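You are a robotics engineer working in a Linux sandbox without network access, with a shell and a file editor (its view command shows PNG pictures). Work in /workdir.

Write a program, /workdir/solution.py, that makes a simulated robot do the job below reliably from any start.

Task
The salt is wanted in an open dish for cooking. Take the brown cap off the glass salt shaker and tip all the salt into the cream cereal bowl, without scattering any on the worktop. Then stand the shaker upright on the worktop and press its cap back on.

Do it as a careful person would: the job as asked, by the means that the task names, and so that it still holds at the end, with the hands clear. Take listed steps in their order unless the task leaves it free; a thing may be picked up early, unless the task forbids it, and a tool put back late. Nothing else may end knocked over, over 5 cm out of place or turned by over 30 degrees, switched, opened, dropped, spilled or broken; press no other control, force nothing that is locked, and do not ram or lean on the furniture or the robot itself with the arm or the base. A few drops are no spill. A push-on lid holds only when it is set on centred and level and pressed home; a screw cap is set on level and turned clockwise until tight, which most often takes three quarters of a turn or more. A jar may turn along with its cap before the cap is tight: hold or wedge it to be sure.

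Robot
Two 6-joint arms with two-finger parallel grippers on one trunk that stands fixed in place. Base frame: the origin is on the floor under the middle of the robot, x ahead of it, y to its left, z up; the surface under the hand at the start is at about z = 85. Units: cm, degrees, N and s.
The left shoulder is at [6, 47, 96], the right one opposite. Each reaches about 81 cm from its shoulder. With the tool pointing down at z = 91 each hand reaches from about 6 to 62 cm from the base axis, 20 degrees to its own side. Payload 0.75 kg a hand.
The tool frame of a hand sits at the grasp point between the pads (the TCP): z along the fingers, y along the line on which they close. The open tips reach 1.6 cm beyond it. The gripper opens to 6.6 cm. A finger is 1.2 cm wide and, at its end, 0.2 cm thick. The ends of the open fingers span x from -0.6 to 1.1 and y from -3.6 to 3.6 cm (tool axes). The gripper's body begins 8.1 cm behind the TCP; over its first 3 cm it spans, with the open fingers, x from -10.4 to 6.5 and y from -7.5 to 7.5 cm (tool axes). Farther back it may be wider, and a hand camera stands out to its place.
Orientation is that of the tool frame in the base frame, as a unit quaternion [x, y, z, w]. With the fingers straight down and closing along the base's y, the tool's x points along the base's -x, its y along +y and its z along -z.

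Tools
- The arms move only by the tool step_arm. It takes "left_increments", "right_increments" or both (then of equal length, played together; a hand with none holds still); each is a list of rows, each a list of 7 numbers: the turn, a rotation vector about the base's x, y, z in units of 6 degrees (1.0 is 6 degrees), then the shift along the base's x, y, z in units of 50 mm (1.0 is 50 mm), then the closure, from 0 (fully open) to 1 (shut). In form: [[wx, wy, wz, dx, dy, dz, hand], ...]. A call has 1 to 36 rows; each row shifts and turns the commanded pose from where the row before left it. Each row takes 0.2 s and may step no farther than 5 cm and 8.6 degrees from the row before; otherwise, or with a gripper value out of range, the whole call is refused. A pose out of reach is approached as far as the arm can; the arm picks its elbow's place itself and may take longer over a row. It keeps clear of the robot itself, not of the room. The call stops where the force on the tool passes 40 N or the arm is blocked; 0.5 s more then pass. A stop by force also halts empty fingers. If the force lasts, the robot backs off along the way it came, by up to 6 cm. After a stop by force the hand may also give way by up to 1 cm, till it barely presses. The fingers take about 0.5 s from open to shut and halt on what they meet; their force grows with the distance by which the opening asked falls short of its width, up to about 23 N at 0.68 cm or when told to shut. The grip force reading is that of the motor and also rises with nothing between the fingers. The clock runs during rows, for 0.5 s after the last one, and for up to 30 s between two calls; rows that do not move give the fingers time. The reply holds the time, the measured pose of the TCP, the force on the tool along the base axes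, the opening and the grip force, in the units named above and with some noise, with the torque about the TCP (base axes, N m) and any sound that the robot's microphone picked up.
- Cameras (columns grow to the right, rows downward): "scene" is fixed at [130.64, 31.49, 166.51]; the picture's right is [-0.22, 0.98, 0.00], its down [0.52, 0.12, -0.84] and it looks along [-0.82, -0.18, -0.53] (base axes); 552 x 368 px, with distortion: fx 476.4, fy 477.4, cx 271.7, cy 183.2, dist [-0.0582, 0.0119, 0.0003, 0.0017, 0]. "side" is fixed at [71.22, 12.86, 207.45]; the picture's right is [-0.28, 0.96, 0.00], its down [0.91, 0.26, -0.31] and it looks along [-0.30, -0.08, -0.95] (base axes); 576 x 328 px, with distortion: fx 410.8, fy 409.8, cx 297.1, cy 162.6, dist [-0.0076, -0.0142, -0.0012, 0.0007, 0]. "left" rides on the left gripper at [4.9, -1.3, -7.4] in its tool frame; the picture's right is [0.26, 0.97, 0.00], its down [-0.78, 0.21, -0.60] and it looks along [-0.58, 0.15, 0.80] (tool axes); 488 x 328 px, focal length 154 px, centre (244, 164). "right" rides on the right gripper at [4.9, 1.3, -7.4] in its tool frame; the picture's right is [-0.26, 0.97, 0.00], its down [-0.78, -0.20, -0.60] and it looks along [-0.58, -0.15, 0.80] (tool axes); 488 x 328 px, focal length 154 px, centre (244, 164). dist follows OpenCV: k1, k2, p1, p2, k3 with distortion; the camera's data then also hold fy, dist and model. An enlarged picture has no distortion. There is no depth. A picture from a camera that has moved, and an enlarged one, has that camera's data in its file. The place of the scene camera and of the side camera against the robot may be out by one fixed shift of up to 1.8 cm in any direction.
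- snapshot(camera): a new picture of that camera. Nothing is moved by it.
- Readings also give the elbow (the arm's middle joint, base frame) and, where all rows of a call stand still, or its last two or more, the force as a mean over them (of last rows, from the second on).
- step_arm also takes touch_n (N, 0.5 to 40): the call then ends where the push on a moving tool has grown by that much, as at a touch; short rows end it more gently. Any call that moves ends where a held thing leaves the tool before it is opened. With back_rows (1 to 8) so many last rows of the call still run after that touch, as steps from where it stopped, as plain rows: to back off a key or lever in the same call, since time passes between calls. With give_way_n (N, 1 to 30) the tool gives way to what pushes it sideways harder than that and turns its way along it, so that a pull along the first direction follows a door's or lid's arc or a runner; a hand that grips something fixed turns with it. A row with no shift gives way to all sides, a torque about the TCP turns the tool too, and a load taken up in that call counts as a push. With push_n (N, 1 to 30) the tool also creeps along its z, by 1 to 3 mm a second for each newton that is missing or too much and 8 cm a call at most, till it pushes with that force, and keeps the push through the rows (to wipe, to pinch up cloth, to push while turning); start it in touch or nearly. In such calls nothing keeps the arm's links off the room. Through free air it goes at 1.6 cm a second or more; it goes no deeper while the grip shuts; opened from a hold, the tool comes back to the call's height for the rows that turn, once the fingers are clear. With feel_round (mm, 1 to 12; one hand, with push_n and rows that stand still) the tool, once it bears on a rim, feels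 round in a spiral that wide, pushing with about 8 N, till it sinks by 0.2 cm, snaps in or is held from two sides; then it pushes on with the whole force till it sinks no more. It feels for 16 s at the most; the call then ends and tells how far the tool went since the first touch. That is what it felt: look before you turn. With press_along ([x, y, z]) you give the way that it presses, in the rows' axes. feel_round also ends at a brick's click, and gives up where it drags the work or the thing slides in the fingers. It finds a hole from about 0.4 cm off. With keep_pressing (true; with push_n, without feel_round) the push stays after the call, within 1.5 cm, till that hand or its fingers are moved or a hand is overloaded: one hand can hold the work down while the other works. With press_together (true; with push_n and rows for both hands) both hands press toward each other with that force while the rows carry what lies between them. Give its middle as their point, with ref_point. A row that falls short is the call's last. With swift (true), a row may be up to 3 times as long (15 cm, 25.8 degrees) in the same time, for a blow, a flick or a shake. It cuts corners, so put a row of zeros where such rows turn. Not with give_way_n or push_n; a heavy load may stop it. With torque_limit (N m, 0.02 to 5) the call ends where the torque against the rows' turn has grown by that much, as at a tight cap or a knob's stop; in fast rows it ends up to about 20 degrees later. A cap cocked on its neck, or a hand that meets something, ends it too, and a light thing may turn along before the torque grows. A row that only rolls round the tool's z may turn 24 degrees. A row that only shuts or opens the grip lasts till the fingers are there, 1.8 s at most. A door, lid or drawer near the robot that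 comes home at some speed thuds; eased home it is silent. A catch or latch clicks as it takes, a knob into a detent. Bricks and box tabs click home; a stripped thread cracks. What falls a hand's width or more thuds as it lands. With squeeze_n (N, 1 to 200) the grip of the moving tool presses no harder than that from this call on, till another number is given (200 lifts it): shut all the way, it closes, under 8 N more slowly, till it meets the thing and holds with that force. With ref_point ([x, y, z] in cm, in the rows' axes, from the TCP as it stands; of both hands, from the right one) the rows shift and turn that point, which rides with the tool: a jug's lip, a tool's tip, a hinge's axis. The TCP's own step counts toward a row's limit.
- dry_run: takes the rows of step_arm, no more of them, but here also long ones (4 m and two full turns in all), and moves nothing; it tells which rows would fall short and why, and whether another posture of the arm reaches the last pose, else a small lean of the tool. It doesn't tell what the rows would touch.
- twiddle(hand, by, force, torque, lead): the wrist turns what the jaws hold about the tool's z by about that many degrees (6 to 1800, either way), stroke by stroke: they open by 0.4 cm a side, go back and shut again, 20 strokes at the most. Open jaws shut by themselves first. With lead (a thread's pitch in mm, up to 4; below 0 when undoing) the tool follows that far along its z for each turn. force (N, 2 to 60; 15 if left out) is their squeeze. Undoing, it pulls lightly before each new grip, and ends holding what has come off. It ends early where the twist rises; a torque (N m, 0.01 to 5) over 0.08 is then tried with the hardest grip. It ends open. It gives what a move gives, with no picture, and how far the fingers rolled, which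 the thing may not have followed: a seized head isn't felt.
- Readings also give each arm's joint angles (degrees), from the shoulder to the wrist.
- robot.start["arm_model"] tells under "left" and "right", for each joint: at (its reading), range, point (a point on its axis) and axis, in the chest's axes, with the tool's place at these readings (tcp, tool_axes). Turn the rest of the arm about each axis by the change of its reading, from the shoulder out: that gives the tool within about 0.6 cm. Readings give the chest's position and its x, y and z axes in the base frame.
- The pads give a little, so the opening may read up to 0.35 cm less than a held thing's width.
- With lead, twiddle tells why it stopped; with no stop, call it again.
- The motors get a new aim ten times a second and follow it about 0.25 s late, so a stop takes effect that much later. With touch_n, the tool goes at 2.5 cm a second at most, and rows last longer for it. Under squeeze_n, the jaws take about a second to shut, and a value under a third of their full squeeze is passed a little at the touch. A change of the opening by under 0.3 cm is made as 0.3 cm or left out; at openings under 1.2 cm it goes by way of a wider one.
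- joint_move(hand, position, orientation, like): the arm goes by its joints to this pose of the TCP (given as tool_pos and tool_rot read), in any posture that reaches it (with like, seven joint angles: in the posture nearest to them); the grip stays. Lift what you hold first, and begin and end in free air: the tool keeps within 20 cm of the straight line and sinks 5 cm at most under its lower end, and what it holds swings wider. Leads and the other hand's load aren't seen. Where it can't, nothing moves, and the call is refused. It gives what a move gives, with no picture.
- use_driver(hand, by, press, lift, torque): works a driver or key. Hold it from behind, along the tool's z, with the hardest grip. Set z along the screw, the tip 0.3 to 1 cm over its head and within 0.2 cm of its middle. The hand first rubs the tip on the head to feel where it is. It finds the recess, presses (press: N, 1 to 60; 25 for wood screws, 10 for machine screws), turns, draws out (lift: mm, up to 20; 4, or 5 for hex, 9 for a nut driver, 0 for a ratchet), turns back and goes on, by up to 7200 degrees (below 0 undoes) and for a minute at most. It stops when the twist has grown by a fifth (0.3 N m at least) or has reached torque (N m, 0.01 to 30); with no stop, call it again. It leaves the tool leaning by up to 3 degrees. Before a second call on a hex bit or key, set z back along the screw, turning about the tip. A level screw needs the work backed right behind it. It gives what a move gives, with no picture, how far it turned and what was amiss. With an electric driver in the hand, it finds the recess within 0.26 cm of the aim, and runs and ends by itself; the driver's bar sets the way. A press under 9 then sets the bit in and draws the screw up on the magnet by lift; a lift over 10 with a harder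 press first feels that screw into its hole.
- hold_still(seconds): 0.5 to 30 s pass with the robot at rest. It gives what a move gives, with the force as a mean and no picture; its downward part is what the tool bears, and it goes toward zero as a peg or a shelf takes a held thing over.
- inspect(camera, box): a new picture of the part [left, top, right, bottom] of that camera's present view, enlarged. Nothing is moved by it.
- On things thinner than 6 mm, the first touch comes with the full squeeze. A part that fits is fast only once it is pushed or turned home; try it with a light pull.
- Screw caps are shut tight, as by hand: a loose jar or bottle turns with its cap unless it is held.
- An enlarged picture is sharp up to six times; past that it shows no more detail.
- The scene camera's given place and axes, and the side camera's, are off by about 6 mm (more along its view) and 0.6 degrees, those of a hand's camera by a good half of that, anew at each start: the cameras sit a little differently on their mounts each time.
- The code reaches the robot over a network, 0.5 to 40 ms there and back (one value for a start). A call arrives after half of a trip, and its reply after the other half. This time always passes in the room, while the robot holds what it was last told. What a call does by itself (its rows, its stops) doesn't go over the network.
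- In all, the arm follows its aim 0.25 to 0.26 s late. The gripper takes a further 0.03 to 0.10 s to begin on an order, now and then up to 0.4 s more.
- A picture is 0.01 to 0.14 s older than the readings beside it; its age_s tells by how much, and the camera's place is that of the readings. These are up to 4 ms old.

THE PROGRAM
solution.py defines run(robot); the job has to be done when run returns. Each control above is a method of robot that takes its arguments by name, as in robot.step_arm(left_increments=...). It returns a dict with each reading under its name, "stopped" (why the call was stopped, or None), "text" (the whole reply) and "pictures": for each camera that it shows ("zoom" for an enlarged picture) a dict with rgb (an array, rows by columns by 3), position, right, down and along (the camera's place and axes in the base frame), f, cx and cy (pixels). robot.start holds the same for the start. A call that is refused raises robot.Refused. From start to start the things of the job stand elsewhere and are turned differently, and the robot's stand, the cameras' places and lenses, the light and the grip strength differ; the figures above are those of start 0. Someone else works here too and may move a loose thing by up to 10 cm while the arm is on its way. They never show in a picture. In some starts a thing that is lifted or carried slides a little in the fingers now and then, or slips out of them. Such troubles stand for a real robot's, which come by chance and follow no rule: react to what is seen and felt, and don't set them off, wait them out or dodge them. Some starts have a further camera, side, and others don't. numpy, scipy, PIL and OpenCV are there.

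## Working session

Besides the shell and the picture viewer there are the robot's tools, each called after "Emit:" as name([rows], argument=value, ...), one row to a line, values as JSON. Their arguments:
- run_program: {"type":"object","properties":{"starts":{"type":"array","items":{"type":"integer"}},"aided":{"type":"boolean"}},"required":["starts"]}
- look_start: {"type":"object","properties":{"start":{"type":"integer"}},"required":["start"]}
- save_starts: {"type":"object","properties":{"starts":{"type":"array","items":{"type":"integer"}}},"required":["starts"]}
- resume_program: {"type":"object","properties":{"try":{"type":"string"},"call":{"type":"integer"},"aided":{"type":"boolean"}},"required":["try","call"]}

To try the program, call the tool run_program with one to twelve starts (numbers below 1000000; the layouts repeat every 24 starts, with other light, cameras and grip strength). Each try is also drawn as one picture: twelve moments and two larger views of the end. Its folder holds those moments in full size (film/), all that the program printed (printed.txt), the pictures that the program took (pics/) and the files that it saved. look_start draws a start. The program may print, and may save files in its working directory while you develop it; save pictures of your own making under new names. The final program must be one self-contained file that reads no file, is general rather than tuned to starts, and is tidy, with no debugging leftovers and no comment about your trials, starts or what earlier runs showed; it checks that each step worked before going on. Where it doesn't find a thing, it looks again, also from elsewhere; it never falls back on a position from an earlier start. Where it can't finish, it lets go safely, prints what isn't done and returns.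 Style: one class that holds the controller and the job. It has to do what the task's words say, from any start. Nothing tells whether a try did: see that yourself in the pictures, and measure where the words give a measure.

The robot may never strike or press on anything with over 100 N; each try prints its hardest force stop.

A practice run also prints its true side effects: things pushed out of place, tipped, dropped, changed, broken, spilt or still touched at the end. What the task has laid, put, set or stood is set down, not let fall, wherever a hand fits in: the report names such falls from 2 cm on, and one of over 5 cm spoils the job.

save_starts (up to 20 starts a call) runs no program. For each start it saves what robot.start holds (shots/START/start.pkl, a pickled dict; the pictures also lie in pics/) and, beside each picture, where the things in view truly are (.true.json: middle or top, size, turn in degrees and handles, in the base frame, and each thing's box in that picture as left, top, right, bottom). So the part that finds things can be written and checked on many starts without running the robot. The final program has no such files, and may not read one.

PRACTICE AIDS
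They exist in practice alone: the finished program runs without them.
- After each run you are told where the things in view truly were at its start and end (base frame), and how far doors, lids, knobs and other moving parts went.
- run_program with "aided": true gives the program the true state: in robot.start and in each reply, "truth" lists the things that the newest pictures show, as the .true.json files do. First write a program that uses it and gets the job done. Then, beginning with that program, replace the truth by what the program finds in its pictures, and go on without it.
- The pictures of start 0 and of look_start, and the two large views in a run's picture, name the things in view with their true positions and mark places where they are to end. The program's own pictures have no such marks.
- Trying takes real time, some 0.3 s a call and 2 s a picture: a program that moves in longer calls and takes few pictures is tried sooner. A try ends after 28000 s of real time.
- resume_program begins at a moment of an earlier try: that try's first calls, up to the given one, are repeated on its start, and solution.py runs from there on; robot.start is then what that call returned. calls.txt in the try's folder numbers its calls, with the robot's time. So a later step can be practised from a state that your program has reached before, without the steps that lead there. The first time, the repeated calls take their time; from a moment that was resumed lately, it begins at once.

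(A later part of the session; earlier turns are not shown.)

```bash
cd /workdir; sed -n 540,1064p solution.py
```

```text
                       (118 - bend) / 3, (170 - np.abs(roll)) / 5, (170 - np.abs(twist)) / 5], 0)

    # Planning

    @staticmethod
    def look_pose(place, yaw, height=19):
        return on_top(place, height) - 8 * heading(yaw), attitude(yaw, 40)

    def grip_room(self, hand, places, yaws, grip, side):
        """Room for this grip and the way to it, for each place of the shaker (rows) and yaw (columns)."""
        height, pitch, _ = grip
        places = places[:, None]
        poses = [(on_top(places, height + up) - back * heading(yaws), attitude(yaws, pitch))
                 for back, up in ((0.3, 0), (4, 2))] + [self.look_pose(places, yaws)]
        return np.min([np.minimum(self.slack(hand, *pose, side), hand_clearance(*pose, self.bowl) - 0.5)
                       for pose in poses], 0)

    def two_hand_room(self, places):
        """For each place: the room for both hands at once, and the yaws of the right and left one."""
        yaws = np.arange(-30.0, 75, 3)
        right = self.grip_room('right', places, yaws, NECK_GRIP, -1)
        left = self.grip_room('left', places, yaws - 110, CAP_GRIP, -1)
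        apart = (yaws[:, None] - (yaws - 110) - 118) / 4
        room = np.minimum(np.minimum(right[:, :, None], left[:, None]), apart).reshape(len(places), -1)
        i, j = np.divmod(room.argmax(1), len(yaws))
        return room.max(1), yaws[i], yaws[j] - 110

    def best_place(self):
        """The free place where both hands have most room at the shaker, that room, and the room at its own."""
        places = level_grid(*self.free_area, CAP_MID, 2.0).reshape(-1, 3)
        places = places[length((places - self.bowl)[:, :2]) > BOWL_R + 7]
        room = self.two_hand_room(places)[0]
        best = np.argmax(np.minimum(room, 4) - 0.03 * length(places - self.shaker))
        return places[best], room[best], self.two_hand_room(self.shaker[None])[0][0]

    def choose_yaws(self, least=-1):
        room, self.yaw['right'], self.yaw['left'] = (column[0] for column in self.two_hand_room(self.shaker[None]))
        if room < least:
            raise RuntimeError('there is no room for both hands at the shaker')

    def carry_plan(self, goal):
        """The hand to carry the shaker to goal, and its yaws at both ends."""
        plans = []
        for hand in self.shoulder:
            toward = self.shaker - self.shoulder[hand]
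            yaws = np.degrees(np.arctan2(toward[1], toward[0])) + np.arange(-54.0, 55, 3)
            for side in (1, -1):
                room = np.minimum(self.grip_room(hand, np.array([self.shaker, goal]), yaws, NECK_GRIP, side), 6)
                room = np.minimum(room[0][:, None], room[1]) - 0.01 * np.abs(yaws[:, None] - yaws)
                i, j = np.unravel_index(room.argmax(), room.shape)
                plans.append((room[i, j], hand, yaws[i], yaws[j]))
        room, *plan = max(plans)
        if room < -1.5:
            raise RuntimeError('neither hand has room to take the shaker')
        return plan

    def pour_poses(self, rim, yaw, stages):
        """Tool poses that put the held shaker through these stages over the bowl with this rim."""
        centre, axis = self.held['right']
        level = align(axis, UP @ attitude(0, NECK_GRIP[1]))
        poses = []
        for roll, pitch, ahead, left, height in stages:
            axes = attitude(yaw, pitch, -roll) @ level
            aim = rim + ahead * heading(yaw) + left * heading(yaw + 90) + (height - BOWL_H) * UP
            poses.append((aim - axes @ (centre + MOUTH_Z * axis), axes))
        return poses

    def pour_yaw(self, rim):
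        def merit(yaw):
            room = min(self.slack('right', *pose, -1) for pose in self.pour_poses(rim, yaw, POUR_ENTRY + POUR))
            return min(room, 4) - abs(yaw) / 25
        return max(np.arange(-45.0, 46, 5), key=merit)

    # Seeing

    def shaker_shape(self):
        return open_shape if self.cap == 'off' else capped_shape

    def calibrate(self, hand):
        if hand not in self.mount:
            error, quality = mount_error(self.snapshot(hand), *self.pose(hand), self.reading[hand + '_gripper_width'])
            if quality > 0.38:
                self.mount[hand] = error

    def corrected(self, camera, picture):
        if camera not in self.mount:
            return picture
        return dict(picture, position=picture['position'] - self.pose(camera)[1] @ self.mount[camera])

    def snapshot(self, camera):
        return self.corrected(camera, self.robot.snapshot(camera=camera)['pictures'][camera])

    def close_up(self, camera, view, points, margin):
        """An enlarged picture of these points, which the camera's whole picture view shows."""
        size = np.array(view['rgb'].shape[1::-1])
        pixels = project(view, np.array(points))
        extent = np.ptp(pixels, axis=0) + 2 * margin * pixels_per_cm(view, np.mean(points, 0))
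        box = size * np.clip((extent / size).max(), 1 / 6, 1)
        corner = np.clip((pixels.min(0) + pixels.max(0) - box) / 2, 0, size - box)
        box = [int(round(edge)) for edge in (*corner, *(corner + box))]
        return self.corrected(camera, self.robot.inspect(camera=camera, box=box)['pictures']['zoom'])

    def measure(self, camera, view, shape, centre, axis, doubt, span):
        """The match of a shape that is about here, from a close-up of that span of its axis."""
        picture = self.close_up(camera, view, [centre + s * axis for s in span], 1.8 + doubt[0])
        return fit(picture, shape, centre, axis, doubt)

    def search(self, hand, view, shape, centre, axis, doubt, span):
        """Like measure, but look all round the given place if the shape is not clearly there."""
        match = self.measure(hand, view, shape, centre, axis, doubt, span)
        if match.quality < CLEAR:
            wide = self.close_up(hand, view, [centre + s * axis for s in span], 5)
            ring = heading(np.arange(0, 360, 45))[:, :2] @ [wide['right'], wide['down']]
            rough = best_of(fit(wide, shape, start, axis, (0.8, 0.9, 7)) for start in [centre, *(centre + 2.2 * ring)])
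            match = best_of([match, self.measure(hand, view, shape, rough.centre, rough.axis, (0.3, 0.5, 3), span)])
        return match

    def sightings(self, camera, view):
        """Merit and place of what may be the closed shaker in this view of the worktop."""
        doubt = (0.3, 0.3, 1.5) if camera in self.fixed else (0.4, 1.5, 4)
        places, found = scan(view, capped_shape, level_grid(*WORK_AREA, CAP_MID, 0.3)), []
        for score, place in places:
            if score > max(0.2, 0.65 * places[0][0]) and all(merit < SURE for merit, _ in found):
                centre, _, quality = self.measure(camera, view, capped_shape, place, UP, doubt, (2, -10))
                found.append((score * quality * min(quality / 0.5, 1), centre))
        return found

    def sight_bowl(self, camera, view):
        """The rim's middle in this view, or None. Where the bowl was, a partly hidden rim will do."""
        for score, rim in scan(view, rim_shape, level_grid(*WORK_AREA, BOWL_H, 0.35)):
            unmoved = self.bowl is not None and length(rim - self.offset.get(camera, 0) - self.bowl) < 3
            if score > (0.4 if unmoved else 0.58):
                return rim
        return None

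    def locate_bowl(self, camera, view):
        """The bowl's common place by this view, or None. The bowl also tells how far a camera is off."""
        rim = self.sight_bowl(camera, view)
        if rim is None:
            return None
        if camera not in self.offset or camera not in self.fixed:
            known = self.bowl is not None and length(rim - self.bowl) < 7
            self.offset[camera] = rim - self.bowl if known else np.zeros(3)
        return on_top(rim - self.offset[camera], BOWL_H)

    def survey(self, cameras, votes=None):
        """Note the bowl's place and tell whether it was seen. Add sightings of the shaker to votes, if given."""
        seen = False
        for camera in cameras:
            view = self.snapshot(camera)
            rim = self.locate_bowl(camera, view)
            if rim is not None and not seen:
                self.bowl, seen = rim, True
            if votes is not None and (rim is not None or (camera in self.fixed and camera in self.offset)):
                votes += [(merit, on_top(centre - self.offset[camera], CAP_MID))
                          for merit, centre in self.sightings(camera, view)]
        return seen

    def find_things(self):
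        """Find shaker and bowl with the fixed cameras, and while there is doubt with the hands' own."""
        for hand in self.shoulder:
            self.calibrate(hand)
            self.park(hand)
            self.calibrate(hand)
        self.bowl, votes = None, []
        self.survey(self.fixed, votes)
        for hand, y in (('left', 0), ('right', 0), ('right', -18), ('left', 12)):
            if self.bowl is None or likeliest(votes)[0] < SURE * (1 + self.setbacks):
                self.overlook(hand, y + 4 * (self.setbacks % 3))
                self.survey([hand], votes)
                self.park(hand)
        merit, self.shaker = likeliest(votes)
        if self.bowl is None or merit < SURE:
            raise RuntimeError('the shaker or the bowl is nowhere to be seen')
        if self.free_area is None:
            (x, y, _), (bowl_x, bowl_y, _) = self.shaker, self.bowl
            self.free_area = (min(x + 4, bowl_x, 42), bowl_y + 4), (max(x, bowl_x, 56), max(y, bowl_y + 22) + 1)

    def check_unmoved(self, seen):
        """Make sure that bowl and shaker stand as planned, now that a hand has seen the shaker here."""
        bowl, votes = self.bowl, []
        self.survey(self.fixed, votes)
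        merit, place = likeliest([vote for vote in votes if length(vote[1] - seen) < 8])
        moved = length((seen - self.shaker)[:2]) > 3.5 + 2 * self.setbacks
        if merit > SURE:
            moved, self.shaker = length(place - self.shaker) > 3, place
        if moved or length(self.bowl - bowl) > 3:
            raise RuntimeError('the shaker or the bowl is not where it was seen')

    def sees_salt(self, camera):
        view = self.snapshot(camera)
        rim = self.sight_bowl(camera, view)
        return rim is not None and shows_grains(self.close_up(camera, view, [rim], 8), rim)

    def held_pose(self, hand):
        place, axes = self.pose(hand)
        centre, axis = self.held[hand]
        return place + axes @ centre, axes @ axis

    def note_held(self, hand, centre, axis):
        place, axes = self.pose(hand)
        self.held[hand] = (centre - place) @ axes, axis @ axes

    def check_held(self, hand, view=None):
        """See how the thing lies in the fingers, since it may have slid."""
        if not self.holds(hand):
            raise RuntimeError(f'the {hand} hand has lost its hold')
        shape, span = (cap_shape, (2, -2)) if (hand, self.cap) == ('left', 'off') else (self.shaker_shape(), (1, -8.5))
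        match = self.search(hand, view or self.snapshot(hand), shape, *self.held_pose(hand), (0.3, 0.3, 4), span)
        if match.quality < FAIR:
            raise RuntimeError(f'the {hand} camera does not show what the hand holds')
        self.note_held(hand, match.centre, match.axis)

    def note_shaker(self, hand, centre, axis):
        """While the shaker is closed the fixed cameras tell its common place; later the hands do."""
        if self.cap != 'on':
            self.shaker = on_top(centre - self.offset[hand], CAP_MID)
        self.offset[hand], self.plumb[hand] = centre - self.shaker, axis

    # Taking and setting down

    def spot_shaker(self, hand, expected):
        """The best match for the standing shaker in the hand's view, at or round the expected place."""
        view, shape, span = self.snapshot(hand), self.shaker_shape(), (2, -10)
        match = self.search(hand, view, shape, expected, self.plumb[hand], (0.9, 1.2, 4), span)
        if match.quality < CLEAR:
            grids = [level_grid(expected - 13, expected + 13, expected[2] - TOP + rise, 0.3) for rise in (-2, 0, 2)]
            places = sorted((found for grid in grids for found in scan(view, shape, grid)), key=lambda f: -f[0])
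            other = best_of(self.measure(hand, view, shape, place, UP, (0.5, 1.5, 4), span) for _, place in places[:5])
            if other.quality > CLEAR or length(other.centre - match.centre) < 1:
                match = best_of([match, other])
        return match

    def sight_shaker(self, hand):
        """Bring the hand up to the standing shaker; its centre and axis as this hand sees them."""
        expected, yaw = self.shaker + self.offset[hand], self.yaw[hand] + 8 * (self.setbacks % 2)
        for back, left in VIEWPOINTS:
            aim = expected - back * heading(yaw) + left * heading(yaw + 90)
            self.swing(hand, *self.look_pose(aim, yaw, 21.5 if self.holds(hand) else 19))
            match = self.spot_shaker(hand, expected)
            if match.quality > FAIR:
                break
        else:
            raise RuntimeError(f'the {hand} camera does not show the shaker')
        if self.cap == 'on' and not self.holds('right'):
            self.check_unmoved(match.centre - self.offset[hand])
        elif self.cap != 'on' and length((match.centre - expected)[:2]) > 3.5:
            self.note_shaker(hand, match.centre, match.axis)
            self.choose_yaws(-5)
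        return match.centre, match.axis

    def track(self, hand, centre, axis, doubt, view=None, span=(2, -7)):
        """The standing shaker's centre and axis as this hand sees them now."""
        match = self.search(hand, view or self.snapshot(hand), self.shaker_shape(), centre, axis, doubt, span)
        if match.quality < FAIR:
            raise RuntimeError('the shaker is no longer where it was seen')
        return match.centre, unit(axis + match.axis)

    def close_in(self, hand, grip, centre, axis, stations=((5.5, 3), (3, 0.5))):
        """Bring the fingers round the shaker under the hand camera's guidance, and grip it."""
        (height, pitch, opening), yaw = grip, self.yaw[hand]
        self.set_fingers(hand, opening)
        for back, up in stations + ((0.4, 0),) * 3:
            lean = align(UP, axis)
            place = centre + (height + up - CAP_MID) * axis - back * lean @ heading(yaw)
            if length(place - self.pose(hand)[0]) < 0.22:
                break
            self.go(hand, place, lean @ attitude(yaw, pitch), 1.5, 0.18 + 0.1 * up)
            centre, axis = self.track(hand, centre, axis, (0.6, 0.7, 3) if back > 5 else (0.35, 0.4, 2))
        if length(centre + (height - CAP_MID) * axis - self.pose(hand)[0]) > 1.6:
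            raise RuntimeError(f'the {hand} hand has not got round the shaker')
        self.set_fingers(hand, 0)
        if not self.holds(hand):
            raise RuntimeError(f'the {hand} hand has closed on nothing')
        self.note_held(hand, centre, axis)
        self.note_shaker(hand, centre, axis)

    def take_hold(self, hand, grip):
        self.close_in(hand, grip, *self.sight_shaker(hand))

    def lower(self, hand, way, limit):
        """Go on along way in short steps till the hand is held up, and ease off."""
        gone = [self.pose(hand)[0] @ way]
        while len(gone) < 4 or gone[-1] - gone[-3] > 0.3:
            if gone[-1] - gone[0] > limit:
                raise RuntimeError('what the hand holds has not met the worktop')
            self.shift(hand, 0.6 * way, 0.3)
            gone.append(self.pose(hand)[0] @ way)
        self.shift(hand, -0.8 * way)

    def set_down(self, hand, centre, axis, yaw):
        """Stand the held shaker up with this centre and axis, and take the hand away."""
        for over in (max(self.held_pose(hand)[0][2] - centre[2], 3), 3, 1.2):
            point, own_axis = self.held[hand]
            axes = align(attitude(yaw, NECK_GRIP[1]) @ own_axis, axis) @ attitude(yaw, NECK_GRIP[1])
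            self.go(hand, centre + over * axis - axes @ point, axes, 2.0, 0.3 * min(over, 3))
            self.check_held(hand)
        self.lower(hand, -axis, 4)
        self.withdraw(hand)

    # The steps of the job

    def move_shaker(self, goal):
        hand, yaw, end_yaw = self.carry_plan(goal)
        self.yaw[hand] = yaw
        self.take_hold(hand, NECK_GRIP)
        along = np.linspace(0, 1, 12)
        path, yaws = self.shaker + np.outer(along, goal - self.shaker), yaw + along * (end_yaw - yaw)
        gap = min(hand_clearance(on_top(path, NECK_GRIP[0] + 2), attitude(yaws, NECK_GRIP[1]), self.bowl).min(),
                  bowl_clearance(on_top(path, 3), 2.8, self.bowl))
        place, axes = self.pose(hand)
        self.go(hand, place + (3.5 if gap > 1 else 10) * UP, axes, 1.5, 0.6)
        self.check_held(hand)
        self.set_down(hand, goal + self.offset[hand], turn_matrix((end_yaw - yaw) * UP) @ self.plumb[hand], end_yaw)

    def hold_shaker(self):
        """Grip the shaker's neck at a place where the other hand can get at the cap."""
        self.find_things()
        goal, room, own_room = self.best_place()
        if own_room < min(1.8, room - 1):
            self.move_shaker(goal)
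            self.find_things()
        self.choose_yaws()
        self.take_hold('right', NECK_GRIP)

    def take_cap_off(self):
        hand = 'left'
        self.take_hold(hand, CAP_GRIP)
        start, axes = self.pose(hand)
        self.go(hand, start + 5.5 * self.plumb[hand], axes, 0.5, 0.8)
        self.cap = 'off'
        self.check_held(hand)
        self.keep_cap_aside()
        self.check_held('right')

    def keep_cap_aside(self):
        hand = 'left'
        place, axes = self.pose(hand)
        rise = max((self.shaker + self.offset[hand])[2] + 6 - place[2], 0) * UP
        aside = self.shaker + self.offset[hand] - max(11, self.bowl[1] + 30 - self.shaker[1]) * heading(self.yaw[hand])
        if rise[2] > 1:
            self.go(hand, place + rise, axes, 0.8, 0.8)
        self.go(hand, aside + 6.5 * UP, attitude(self.yaw[hand], CAP_GRIP[1]), within=0.8)

    def aim_at_bowl(self):
        """Bring the shaker on its side over the bowl, and tell the rim's place and the hand's yaw."""
        hand, stages = 'right', POUR_ENTRY
        seen = self.survey(self.fixed)
        for _ in range(3):
            rim = self.bowl + self.offset[hand]
            yaw = self.pour_yaw(rim)
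            self.follow(hand, [self.pose(hand)] + self.pour_poses(rim, yaw, stages), 2.5)
            self.check_held(hand)
            self.go(hand, *self.pour_poses(rim, yaw, POUR)[0], within=0.4)
            seen |= self.survey(self.fixed)
            if seen and length(self.bowl + self.offset[hand] - rim) < 2:
                return rim, yaw
            stages = POUR_ENTRY[-1:]
        raise RuntimeError('the bowl is not under the hand')

    def pour(self):
        hand = 'right'
        place, axes = self.pose(hand)
        self.go(hand, place + 9.5 * UP, axes, 1.5, 0.8)
        self.check_held(hand)
        rim, yaw = self.aim_at_bowl()
        try:
            self.check_held(hand)
            self.follow(hand, [self.pose(hand)] + self.pour_poses(rim, yaw, POUR), 1.7)
            for _ in range(3):
                self.note(self.robot.hold_still(seconds=2.5))
                self.check_held(hand)
                self.emptied = angle(self.held_pose(hand)[1], UP) > 151
                if self.emptied:
                    return
                self.go(hand, *self.pour_poses(rim, yaw, POUR)[-1], 1.5, 0.5)
            raise RuntimeError('the shaker has not been tipped far enough to empty it')
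        finally:
            stages = [stage for stage in POUR_EXIT if stage[0] <= angle(self.held_pose(hand)[1], UP)]
            self.follow(hand, [self.pose(hand)] + self.pour_poses(rim, yaw, stages), 3.5)

    def stand_shaker(self):
        hand = 'right'
        self.check_held(hand)
        self.survey(self.fixed)
        goal, room, own_room = self.best_place()
        near_edge = self.shaker[0] < self.free_area[0][0] - 1.5
        if own_room < min(0, room - 1) or (near_edge and room > 1):
            self.shaker = goal
            self.choose_yaws()
            self.keep_cap_aside()
        self.set_down(hand, self.shaker + self.offset[hand], self.plumb[hand], self.yaw[hand])
        self.park(hand)

    def check_salt(self):
        self.salt_seen = any(self.sees_salt(camera) for camera in self.fixed)
        if not self.salt_seen:
            self.overlook('right', self.bowl[1])
            self.salt_seen = self.sees_salt('right')
            self.park('right')

    def cap_aim(self, centre, axis, tilt, beside, above):
        """The held cap's opening and axis in the tool frame, and where they are to be over the mouth."""
        cap, own_axis = self.held['left']
        side = unit(np.cross(axis, heading(self.yaw['left'])))
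        return (cap - CAP_H / 2 * own_axis, own_axis, centre + (MOUTH_Z + above) * axis + beside * side,
                turn_matrix(tilt * np.cross(axis, side)) @ axis)

    def hover_pose(self, centre, axis, tilt, above):
        opening, own_axis, goal, _ = self.cap_aim(centre, axis, 0, 0, above)
        usual = align(UP, axis) @ attitude(self.yaw['left'], CAP_GRIP[1])
        axes = align(usual @ own_axis, axis) @ usual
        aim = self.cap_aim(centre, axis, tilt, 0.3 * np.sign(tilt), above)
        return self.wrist_pose('left', (goal - axes @ opening, axes), *aim)

    def set_cap_on(self):
        """Hook the tilted cap over the mouth and right it while drawing it along, which centres both."""
        hand = 'left'
        self.check_held(hand)
        lowest = (self.shaker + self.offset[hand])[2] - 0.6  # from afar, clear glass may seem lower than it is
        centre, axis = self.sight_shaker(hand)
        centre, axis = centre + max(lowest - centre[2], 0) * UP, unit(axis + self.plumb[hand])
        side = 1 if self.hooks_missed % 3 == 2 else -1
        for tilt, above, doubt in ((0, 3.2, (0.9, 0.9, 2)), (side * HOOK[0][0], 1.7, (0.5, 0.5, 1.5))):
            self.go(hand, *self.hover_pose(centre, axis, tilt, above), within=0.35)
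            view = self.snapshot(hand)
            self.check_held(hand, view)
            centre, axis = self.track(hand, centre, axis, doubt, view, (0, -3))
        self.go(hand, *self.hover_pose(centre, axis, side * HOOK[0][0], 1.0), within=0.6)
        for tilt, beside, above in HOOK:
            aim = self.cap_aim(centre, axis, side * tilt, side * beside, above)
            self.follow(hand, [self.pose(hand), self.wrist_pose(hand, self.pose(hand), *aim)], 0.7)
        cap, own_axis = self.held_pose(hand)
        depth = MOUTH_Z - (cap - CAP_H / 2 * own_axis - centre) @ axis
        self.note_shaker(hand, cap + (depth - MOUTH_Z - CAP_H / 2) * axis, axis)
        if depth < 0.45:
            self.hooks_missed += 1
            raise RuntimeError('the cap has caught on the rim')
        self.set_fingers(hand, CAP_GRIP[2])
        self.cap = 'loose'

    def press_cap_home(self):
        hand = 'left'
        centre = self.shaker + self.offset[hand]
        if length(self.pose(hand)[0] - centre) < 4:
            self.close_in(hand, CAP_GRIP, *self.track(hand, centre, self.plumb[hand], (0.5, 0.5, 2)), ())
        else:
            self.take_hold(hand, CAP_GRIP)
        (start, axes), (centre, axis) = self.pose(hand), self.held_pose(hand)
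        pushed = sunk = 0.0
        while not self.snapped and sunk < 0.9 and pushed - sunk < 6:
            self.follow(hand, [self.pose(hand), (start - (sunk + 0.5) * axis, axes)], 0.3)
            pushed, sunk = pushed + 0.5, (start - self.pose(hand)[0]) @ axis
        self.shift(hand, 0.7 * (pushed - sunk) * axis, 0.6)
        if not self.snapped:
            self.cap = 'off'
            raise RuntimeError('the cap has not snapped home')
        self.set_fingers(hand, 6.0)
        self.track(hand, centre, axis, (0.4, 0.4, 2))
        self.cap = 'home'

    def let_go(self, hand):
        """Put what the hand holds down on the worktop, and park the hand."""
        if self.holds(hand):
            place, axes = self.pose(hand)
            centre, axis = self.held_pose(hand)
            if length((centre - self.bowl)[:2]) < BOWL_R + 5 or angle(axis, UP) > 20:
                upright = align(axis, UP) @ axes
                way = [(on_top(point, 18), upright) for point in (place, self.shaker + self.offset[hand])]
                self.follow(hand, [(place, axes)] + way)
            self.lower(hand, -UP, 24)
        if self.pose(hand)[0][2] < TOP + 25:
            self.withdraw(hand)
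        self.park(hand)

    def recover(self):
        """Clear the hands, so that the step that went wrong can begin again."""
        if self.cap == 'off' and self.holds('left'):
            self.keep_cap_aside()
        else:
            self.let_go('left')
        self.let_go('right')

    def next_step(self):
        if self.cap == 'on':
            self.hold_shaker()
            self.take_cap_off()
        elif not self.emptied:
            if not self.holds('right'):
                self.take_hold('right', NECK_GRIP)
            self.pour()
        elif self.holds('right'):
            self.stand_shaker()
        elif self.salt_seen is None:
            self.check_salt()
        elif self.cap == 'off':
            self.set_cap_on()
        else:
            self.press_cap_home()

    def attempt(self, action, *arguments):
        try:
            action(*arguments)
        except (RuntimeError, self.robot.Refused) as trouble:
            self.setbacks += 1
            print('Setback:', trouble)
            return False
        return True

    def run(self):
        clear = True
        while self.cap != 'home' and self.setbacks < 12:
            clear = self.attempt(self.next_step if clear else self.recover)
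        for hand in ('left', 'right'):
            for _ in range(2):
                if self.attempt(self.let_go, hand):
                    break
        if not self.salt_seen:
            print('Not done: the salt has not been seen in the bowl.')
        if self.cap in ('off', 'loose'):
            print('Not done: the cap is not pressed back on the shaker.')


def run(robot):
    SaltJob(robot).run()
```

Emit:
run_program(starts=[212,213,214,215,216,217,218,219,220,221,222,223])

```text
start 212: the program ran to its end; ended at 146 s after 158 calls; force stops 0; side effects: none; picture: runs/043_start212/film.png
truly, at the start (base frame, cm): salt shaker middle [45.3, -2.2, 90.2], turned -99.0 degrees; cereal bowl middle [41.2, -30.9, 88.4], turned -173.0 degrees; middle worktop top [65.0, -16.0, 85.0], turned -90.0 degrees; lid middle [45.3, -2.2, 96.0], turned -99.0 degrees; right ring button middle [44.0, 39.0, 85.7], slid to -0.0 (shut 0.0, open 0.2); right minus key middle [44.0, 34.8, 85.7], slid to -0.0 (shut 0.0, open 0.2); left plus key middle [44.0, 62.6, 85.7], slid to -0.0 (shut 0.0, open 0.2); right plus key middle [44.0, 30.6, 85.7], slid to -0.0 (shut 0.0, open 0.2); left minus key middle [44.0, 66.8, 85.7], slid to -0.0 (shut 0.0, open 0.2); left ring button middle [44.0, 71.0, 85.7], slid to -0.0 (shut 0.0, open 0.2); lid middle [49.1, 83.4, 106.8], turned -18.0 degrees
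truly, at the end (base frame, cm): salt shaker middle [46.3, -2.3, 90.2], turned -95.0 degrees; cereal bowl middle [41.2, -30.9, 88.4], turned -173.0 degrees; middle worktop top [65.0, -16.0, 85.0], turned -90.0 degrees; right ring button middle [44.0, 39.0, 85.7], slid to -0.0 (shut 0.0, open 0.2); right minus key middle [44.0, 34.8, 85.7], slid to -0.0 (shut 0.0, open 0.2); right plus key middle [44.0, 30.6, 85.7], slid to -0.0 (shut 0.0, open 0.2); lid middle [46.3, -2.3, 96.0], turned -95.0 degrees; left plus key middle [44.0, 62.6, 85.7], slid to -0.0 (shut 0.0, open 0.2); left minus key middle [44.0, 66.8, 85.7], slid to -0.0 (shut 0.0, open 0.2); left ring button middle [44.0, 71.0, 85.7], slid to -0.0 (shut 0.0, open 0.2)
truly, parts that move: right ring button slides from 0 (shut) to 2 (open) mm: -0 at the start, -0 to -0 on the way, -0 at the end; right minus key slides from 0 (shut) to 2 (open) mm: -0 at the start, -0 to -0 on the way, -0 at the end; left plus key slides from 0 (shut) to 2 (open) mm: -0 at the start, -0 to -0 on the way, -0 at the end; right plus key slides from 0 (shut) to 2 (open) mm: -0 at the start, -0 to -0 on the way, -0 at the end; left minus key slides from 0 (shut) to 2 (open) mm: -0 at the start, -0 to -0 on the way, -0 at the end; left ring button slides from 0 (shut) to 2 (open) mm: -0 at the start, -0 to -0 on the way, -0 at the end; cutlery drawer slides from 0 (shut) to 400 (open) mm: 0 at the start, 0 to 0 on the way, 0 at the end; grill control flap turns from 0 (shut) to 42 (open) degrees: -0 at the start, -0 to -0 on the way, -0 at the end

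start 213: the program ran to its end; ended at 145 s after 149 calls; force stops 0; side effects: none; picture: runs/043_start213/film.png
truly, at the start (base frame, cm): salt shaker middle [33.6, 12.3, 90.2], turned -164.0 degrees; cereal bowl middle [59.3, -13.9, 88.4], turned 167.0 degrees; middle worktop top [60.0, -1.0, 85.0], turned -90.0 degrees; lid middle [33.6, 12.3, 96.0], turned -164.0 degrees
truly, at the end (base frame, cm): salt shaker middle [38.8, 12.4, 90.2], turned -153.0 degrees; cereal bowl middle [59.3, -13.9, 88.4], turned 167.0 degrees; middle worktop top [60.0, -1.0, 85.0], turned -90.0 degrees; right plus key middle [39.0, 45.6, 85.7], slid to -0.0 (shut 0.0, open 0.2); right minus key middle [39.0, 49.8, 85.7], slid to -0.0 (shut 0.0, open 0.2); right ring button middle [39.0, 54.0, 85.7], slid to -0.0 (shut 0.0, open 0.2); lid middle [38.8, 12.4, 96.0], turned -164.0 degrees
truly, parts that move: right plus key slides from 0 (shut) to 2 (open) mm: -0 at the start, -0 to -0 on the way, -0 at the end; right minus key slides from 0 (shut) to 2 (open) mm: -0 at the start, -0 to -0 on the way, -0 at the end; right ring button slides from 0 (shut) to 2 (open) mm: -0 at the start, -0 to -0 on the way, -0 at the end; hob power button slides from 0 (shut) to 2 (open) mm: -0 at the start, -0 to -0 on the way, -0 at the end; cutlery drawer slides from 0 (shut) to 400 (open) mm: 0 at the start, 0 to 0 on the way, 0 at the end; grill control flap turns from 0 (shut) to 42 (open) degrees: -0 at the start, -0 to -0 on the way, -0 at the end

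start 214: the program ran to its end; ended at 194 s after 200 calls; force stops 0; side effects: none; picture: runs/043_start214/film.png
truly, at the start (base frame, cm): salt shaker middle [64.6, 9.1, 90.2], turned -91.0 degrees; cereal bowl middle [54.3, -6.3, 88.4], turned -141.0 degrees; middle worktop top [60.0, -1.0, 85.0], turned -90.0 degrees; lid middle [64.6, 9.1, 96.0], turned -91.0 degrees
truly, at the end (base frame, cm): salt shaker middle [48.8, 10.8, 90.2], turned -109.0 degrees; cereal bowl middle [54.3, -6.3, 88.4], turned -141.0 degrees; middle worktop top [60.0, -1.0, 85.0], turned -90.0 degrees; right plus key middle [39.0, 45.6, 85.7], slid to -0.0 (shut 0.0, open 0.2); lid middle [48.8, 10.8, 96.0], turned -109.0 degrees
truly, parts that move: right plus key slides from 0 (shut) to 2 (open) mm: -0 at the start, -0 to -0 on the way, -0 at the end; right minus key slides from 0 (shut) to 2 (open) mm: -0 at the start, -0 to -0 on the way, -0 at the end; right ring button slides from 0 (shut) to 2 (open) mm: -0 at the start, -0 to -0 on the way, -0 at the end; cutlery drawer slides from 0 (shut) to 400 (open) mm: 0 at the start, 0 to 0 on the way, 0 at the end; grill control flap turns from 0 (shut) to 42 (open) degrees: -0 at the start, -0 to -0 on the way, -0 at the end

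start 215: the program ran to its end; ended at 217 s after 227 calls; force stops 0; side effects: none; picture: runs/043_start215/film.png
truly, at the start (base frame, cm): salt shaker middle [60.2, 9.9, 90.2], turned -117.0 degrees; cereal bowl middle [42.7, -2.3, 88.4], turned -10.0 degrees; middle worktop top [60.0, 9.0, 85.0], turned -90.0 degrees; lid middle [60.2, 9.9, 96.0], turned -117.0 degrees; dish rack middle [61.8, -39.9, 97.4], turned -90.0 degrees; drip tray middle [61.1, -43.5, 88.4], turned -90.0 degrees
truly, at the end (base frame, cm): salt shaker middle [42.2, 20.0, 90.2], turned -143.0 degrees; cereal bowl middle [42.7, -2.3, 88.4], turned -10.0 degrees; middle worktop top [60.0, 9.0, 85.0], turned -90.0 degrees; lid middle [42.2, 20.0, 96.0], turned -139.0 degrees; right plus key middle [39.0, 55.6, 85.7], slid to -0.0 (shut 0.0, open 0.2)
truly, parts that move: right plus key slides from 0 (shut) to 2 (open) mm: -0 at the start, -0 to -0 on the way, -0 at the end; right minus key slides from 0 (shut) to 2 (open) mm: -0 at the start, -0 to -0 on the way, -0 at the end; right ring button slides from 0 (shut) to 2 (open) mm: -0 at the start, -0 to -0 on the way, -0 at the end; cutlery drawer slides from 0 (shut) to 400 (open) mm: 0 at the start, 0 to 0 on the way, 0 at the end
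Setback: stopped in row 7 (right hand): the held thing left the tool; the commanded pose is now the measured one

start 216: the program ran to its end; ended at 188 s after 200 calls; force stops 0; side effects: none; picture: runs/043_start216/film.png
truly, at the start (base frame, cm): salt shaker middle [50.5, -4.8, 90.2], turned 1.0 degrees; cereal bowl middle [42.5, -18.7, 88.4], turned -103.0 degrees; middle worktop top [60.0, -11.0, 85.0], turned -90.0 degrees; lid middle [50.5, -4.8, 96.0], turned 1.0 degrees; right ring button middle [39.0, 44.0, 85.7], slid to -0.0 (shut 0.0, open 0.2); right minus key middle [39.0, 39.8, 85.7], slid to -0.0 (shut 0.0, open 0.2); right plus key middle [39.0, 35.6, 85.7], slid to -0.0 (shut 0.0, open 0.2); left plus key middle [39.0, 67.6, 85.7], slid to -0.0 (shut 0.0, open 0.2); left minus key middle [39.0, 71.8, 85.7], slid to -0.0 (shut 0.0, open 0.2); left ring button middle [39.0, 76.0, 85.7], slid to -0.0 (shut 0.0, open 0.2); lid middle [39.5, 88.4, 106.8], turned -18.0 degrees
truly, at the end (base frame, cm): salt shaker middle [43.7, 2.5, 90.2], turned 1.0 degrees; cereal bowl middle [42.5, -18.7, 88.4], turned -103.0 degrees; middle worktop top [60.0, -11.0, 85.0], turned -90.0 degrees; right minus key middle [39.0, 39.8, 85.7], slid to -0.0 (shut 0.0, open 0.2); right plus key middle [39.0, 35.6, 85.7], slid to -0.0 (shut 0.0, open 0.2); lid middle [43.7, 2.5, 96.0], turned 8.0 degrees
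truly, parts that move: right ring button slides from 0 (shut) to 2 (open) mm: -0 at the start, -0 to -0 on the way, -0 at the end; right minus key slides from 0 (shut) to 2 (open) mm: -0 at the start, -0 to -0 on the way, -0 at the end; right plus key slides from 0 (shut) to 2 (open) mm: -0 at the start, -0 to -0 on the way, -0 at the end; left plus key slides from 0 (shut) to 2 (open) mm: -0 at the start, -0 to -0 on the way, -0 at the end; left minus key slides from 0 (shut) to 2 (open) mm: -0 at the start, -0 to -0 on the way, -0 at the end; left ring button slides from 0 (shut) to 2 (open) mm: -0 at the start, -0 to -0 on the way, -0 at the end; cutlery drawer slides from 0 (shut) to 400 (open) mm: 0 at the start, 0 to 0 on the way, 0 at the end; grill control flap turns from 0 (shut) to 42 (open) degrees: -0 at the start, -0 to -0 on the way, -0 at the end

start 217: the program ran to its end; ended at 193 s after 210 calls; force stops 0; side effects: none; picture: runs/043_start217/film.png
truly, at the start (base frame, cm): salt shaker middle [52.0, 10.7, 90.2], turned -95.0 degrees; cereal bowl middle [47.5, -2.1, 88.4], turned -81.0 degrees; middle worktop top [60.0, 9.0, 85.0], turned -90.0 degrees; lid middle [52.0, 10.7, 96.0], turned -95.0 degrees
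truly, at the end (base frame, cm): salt shaker middle [42.1, 14.7, 90.2], turned -97.0 degrees; cereal bowl middle [47.5, -2.1, 88.4], turned -81.0 degrees; middle worktop top [60.0, 9.0, 85.0], turned -90.0 degrees; right plus key middle [39.0, 55.6, 85.7], slid to -0.0 (shut 0.0, open 0.2); right minus key middle [39.0, 59.8, 85.7], slid to -0.0 (shut 0.0, open 0.2); right ring button middle [39.0, 64.0, 85.7], slid to -0.0 (shut 0.0, open 0.2); lid middle [42.1, 14.7, 96.0], turned -92.0 degrees
truly, parts that move: right plus key slides from 0 (shut) to 2 (open) mm: -0 at the start, -0 to -0 on the way, -0 at the end; right minus key slides from 0 (shut) to 2 (open) mm: -0 at the start, -0 to -0 on the way, -0 at the end; right ring button slides from 0 (shut) to 2 (open) mm: -0 at the start, -0 to -0 on the way, -0 at the end; cutlery drawer slides from 0 (shut) to 400 (open) mm: 0 at the start, 0 to 0 on the way, 0 at the end; grill control flap turns from 0 (shut) to 42 (open) degrees: -0 at the start, -0 to -0 on the way, -0 at the end

start 218: the program ran to its end; ended at 146 s after 145 calls; force stops 0; side effects: none; picture: runs/043_start218/film.png
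truly, at the start (base frame, cm): salt shaker middle [46.0, 15.9, 90.2], turned -16.0 degrees; cereal bowl middle [40.7, -16.2, 88.4], turned -29.0 degrees; middle worktop top [60.0, -1.0, 85.0], turned -90.0 degrees; lid middle [46.0, 15.9, 96.0], turned -16.0 degrees
truly, at the end (base frame, cm): salt shaker middle [47.2, 15.4, 90.2], turned -16.0 degrees; cereal bowl middle [40.7, -16.2, 88.4], turned -29.0 degrees; middle worktop top [60.0, -1.0, 85.0], turned -90.0 degrees; right plus key middle [39.0, 45.6, 85.7], slid to -0.0 (shut 0.0, open 0.2); right minus key middle [39.0, 49.8, 85.7], slid to -0.0 (shut 0.0, open 0.2); right ring button middle [39.0, 54.0, 85.7], slid to -0.0 (shut 0.0, open 0.2); lid middle [47.2, 15.4, 96.0], turned -13.0 degrees
truly, parts that move: right plus key slides from 0 (shut) to 2 (open) mm: -0 at the start, -0 to -0 on the way, -0 at the end; right minus key slides from 0 (shut) to 2 (open) mm: -0 at the start, -0 to -0 on the way, -0 at the end; right ring button slides from 0 (shut) to 2 (open) mm: -0 at the start, -0 to -0 on the way, -0 at the end; cutlery drawer slides from 0 (shut) to 400 (open) mm: 0 at the start, 0 to 0 on the way, 0 at the end; grill control flap turns from 0 (shut) to 42 (open) degrees: -0 at the start, -0 to -0 on the way, -0 at the end

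start 219: the program ran to its end; ended at 148 s after 150 calls; force stops 0; side effects: none; picture: runs/043_start219/film.png
truly, at the start (base frame, cm): salt shaker middle [46.9, 12.8, 90.2], turned 76.0 degrees; cereal bowl middle [39.0, -9.1, 88.4], turned 107.0 degrees; middle worktop top [60.0, -1.0, 85.0], turned -90.0 degrees; lid middle [46.9, 12.8, 96.0], turned 76.0 degrees
truly, at the end (base frame, cm): salt shaker middle [47.8, 12.3, 90.2], turned 75.0 degrees; cereal bowl middle [39.0, -9.1, 88.4], turned 107.0 degrees; middle worktop top [60.0, -1.0, 85.0], turned -90.0 degrees; right plus key middle [39.0, 45.6, 85.7], slid to -0.0 (shut 0.0, open 0.2); right minus key middle [39.0, 49.8, 85.7], slid to -0.0 (shut 0.0, open 0.2); right ring button middle [39.0, 54.0, 85.7], slid to -0.0 (shut 0.0, open 0.2); lid middle [47.8, 12.3, 96.0], turned 82.0 degrees
truly, parts that move: right plus key slides from 0 (shut) to 2 (open) mm: -0 at the start, -0 to -0 on the way, -0 at the end; right minus key slides from 0 (shut) to 2 (open) mm: -0 at the start, -0 to -0 on the way, -0 at the end; right ring button slides from 0 (shut) to 2 (open) mm: -0 at the start, -0 to -0 on the way, -0 at the end; cutlery drawer slides from 0 (shut) to 400 (open) mm: 0 at the start, 0 to 0 on the way, 0 at the end; grill control flap turns from 0 (shut) to 42 (open) degrees: -0 at the start, -0 to -0 on the way, -0 at the end

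start 220: the program ran to its end; ended at 192 s after 197 calls; force stops 0; side effects: none; picture: runs/043_start220/film.png
truly, at the start (base frame, cm): salt shaker middle [57.2, 10.0, 90.2], turned 100.0 degrees; cereal bowl middle [39.9, -13.9, 88.4], turned -75.0 degrees; middle worktop top [60.0, -1.0, 85.0], turned -90.0 degrees; lid middle [57.2, 10.0, 96.0], turned 100.0 degrees
truly, at the end (base frame, cm): salt shaker middle [46.9, 8.5, 90.2], turned 100.0 degrees; cereal bowl middle [39.9, -13.9, 88.4], turned -75.0 degrees; middle worktop top [60.0, -1.0, 85.0], turned -90.0 degrees; right plus key middle [39.0, 45.6, 85.7], slid to -0.0 (shut 0.0, open 0.2)
truly, parts that move: right plus key slides from 0 (shut) to 2 (open) mm: -0 at the start, -0 to -0 on the way, -0 at the end; right minus key slides from 0 (shut) to 2 (open) mm: -0 at the start, -0 to -0 on the way, -0 at the end; right ring button slides from 0 (shut) to 2 (open) mm: -0 at the start, -0 to -0 on the way, -0 at the end; cutlery drawer slides from 0 (shut) to 400 (open) mm: 0 at the start, 0 to 0 on the way, 0 at the end; grill control flap turns from 0 (shut) to 42 (open) degrees: -0 at the start, -0 to -0 on the way, -0 at the end

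start 221: the program ran to its end; ended at 156 s after 154 calls; force stops 0; side effects: none; picture: runs/043_start221/film.png
truly, at the start (base frame, cm): salt shaker middle [33.1, 10.2, 90.2], turned -178.0 degrees; cereal bowl middle [48.9, 0.8, 88.4], turned -90.0 degrees; middle worktop top [60.0, 9.0, 85.0], turned -90.0 degrees; lid middle [33.1, 10.2, 96.0], turned -178.0 degrees; dish rack middle [61.8, -39.9, 97.4], turned -90.0 degrees; drip tray middle [61.1, -43.5, 88.4], turned -90.0 degrees
truly, at the end (base frame, cm): salt shaker middle [38.1, 12.1, 90.2], turned -174.0 degrees; cereal bowl middle [48.9, 0.8, 88.4], turned -90.0 degrees; middle worktop top [60.0, 9.0, 85.0], turned -90.0 degrees; right plus key middle [39.0, 55.6, 85.7], slid to -0.0 (shut 0.0, open 0.2); right minus key middle [39.0, 59.8, 85.7], slid to -0.0 (shut 0.0, open 0.2); right ring button middle [39.0, 64.0, 85.7], slid to -0.0 (shut 0.0, open 0.2); lid middle [38.1, 12.1, 96.0], turned -174.0 degrees
truly, parts that move: right plus key slides from 0 (shut) to 2 (open) mm: -0 at the start, -0 to -0 on the way, -0 at the end; right minus key slides from 0 (shut) to 2 (open) mm: -0 at the start, -0 to -0 on the way, -0 at the end; right ring button slides from 0 (shut) to 2 (open) mm: -0 at the start, -0 to -0 on the way, -0 at the end; cutlery drawer slides from 0 (shut) to 400 (open) mm: 0 at the start, 0 to 0 on the way, 0 at the end; hob power button slides from 0 (shut) to 2 (open) mm: -0 at the start, -0 to -0 on the way, -0 at the end; grill control flap turns from 0 (shut) to 42 (open) degrees: -0 at the start, -0 to -0 on the way, -0 at the end

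start 222: the program ran to its end; ended at 184 s after 198 calls; force stops 0; side effects: none; picture: runs/043_start222/film.png
truly, at the start (base frame, cm): salt shaker middle [43.8, -2.7, 90.2], turned 124.0 degrees; cereal bowl middle [34.5, -16.3, 88.4], turned 94.0 degrees; middle worktop top [55.0, -11.0, 85.0], turned -90.0 degrees; lid middle [43.8, -2.7, 96.0], turned 124.0 degrees; right ring button middle [34.0, 44.0, 85.7], slid to -0.0 (shut 0.0, open 0.2); right minus key middle [34.0, 39.8, 85.7], slid to -0.0 (shut 0.0, open 0.2); right plus key middle [34.0, 35.6, 85.7], slid to -0.0 (shut 0.0, open 0.2); left plus key middle [34.0, 67.6, 85.7], slid to -0.0 (shut 0.0, open 0.2); left minus key middle [34.0, 71.8, 85.7], slid to -0.0 (shut 0.0, open 0.2); left ring button middle [34.0, 76.0, 85.7], slid to -0.0 (shut 0.0, open 0.2); lid middle [33.0, 88.4, 106.8], turned -18.0 degrees
truly, at the end (base frame, cm): salt shaker middle [40.2, 5.7, 90.2], turned 130.0 degrees; cereal bowl middle [34.5, -16.3, 88.4], turned 94.0 degrees; middle worktop top [55.0, -11.0, 85.0], turned -90.0 degrees; right ring button middle [34.0, 44.0, 85.7], slid to -0.0 (shut 0.0, open 0.2); right minus key middle [34.0, 39.8, 85.7], slid to -0.0 (shut 0.0, open 0.2); right plus key middle [34.0, 35.6, 85.7], slid to -0.0 (shut 0.0, open 0.2); left plus key middle [34.0, 67.6, 85.7], slid to -0.0 (shut 0.0, open 0.2); lid middle [40.2, 5.7, 96.0], turned 126.0 degrees; left minus key middle [34.0, 71.8, 85.7], slid to -0.0 (shut 0.0, open 0.2)
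truly, parts that move: right ring button slides from 0 (shut) to 2 (open) mm: -0 at the start, -0 to -0 on the way, -0 at the end; right minus key slides from 0 (shut) to 2 (open) mm: -0 at the start, -0 to -0 on the way, -0 at the end; right plus key slides from 0 (shut) to 2 (open) mm: -0 at the start, -0 to -0 on the way, -0 at the end; left plus key slides from 0 (shut) to 2 (open) mm: -0 at the start, -0 to -0 on the way, -0 at the end; left minus key slides from 0 (shut) to 2 (open) mm: -0 at the start, -0 to -0 on the way, -0 at the end; left ring button slides from 0 (shut) to 2 (open) mm: -0 at the start, -0 to -0 on the way, -0 at the end; cutlery drawer slides from 0 (shut) to 400 (open) mm: 0 at the start, 0 to 0 on the way, 0 at the end; grill control flap turns from 0 (shut) to 42 (open) degrees: -0 at the start, -0 to -0 on the way, -0 at the end

start 223: the program ran to its end; ended at 185 s after 188 calls; force stops 0; side effects: none; picture: runs/043_start223/film.png
truly, at the start (base frame, cm): salt shaker middle [52.0, -6.1, 90.2], turned 115.0 degrees; cereal bowl middle [37.9, -10.0, 88.4], turned -95.0 degrees; middle worktop top [60.0, -11.0, 85.0], turned -90.0 degrees; lid middle [52.0, -6.1, 96.0], turned 115.0 degrees; right plus key middle [39.0, 35.6, 85.7], slid to -0.0 (shut 0.0, open 0.2); right minus key middle [39.0, 39.8, 85.7], slid to -0.0 (shut 0.0, open 0.2)
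truly, at the end (base frame, cm): salt shaker middle [39.5, 10.4, 90.2], turned 121.0 degrees; cereal bowl middle [37.9, -10.0, 88.4], turned -95.0 degrees; middle worktop top [60.0, -11.0, 85.0], turned -90.0 degrees; right ring button middle [39.0, 44.0, 85.7], slid to -0.0 (shut 0.0, open 0.2); right minus key middle [39.0, 39.8, 85.7], slid to -0.0 (shut 0.0, open 0.2); right plus key middle [39.0, 35.6, 85.7], slid to -0.0 (shut 0.0, open 0.2); lid middle [39.5, 10.4, 96.0], turned 111.0 degrees
truly, parts that move: right plus key slides from 0 (shut) to 2 (open) mm: -0 at the start, -0 to -0 on the way, -0 at the end; right minus key slides from 0 (shut) to 2 (open) mm: -0 at the start, -0 to -0 on the way, -0 at the end; right ring button slides from 0 (shut) to 2 (open) mm: -0 at the start, -0 to -0 on the way, -0 at the end; left plus key slides from 0 (shut) to 2 (open) mm: -0 at the start, -0 to -0 on the way, -0 at the end; left minus key slides from 0 (shut) to 2 (open) mm: -0 at the start, -0 to -0 on the way, -0 at the end; cutlery drawer slides from 0 (shut) to 400 (open) mm: 0 at the start, 0 to 0 on the way, 0 at the end; grill control flap turns from 0 (shut) to 42 (open) degrees: -0 at the start, -0 to -0 on the way, -0 at the end
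```

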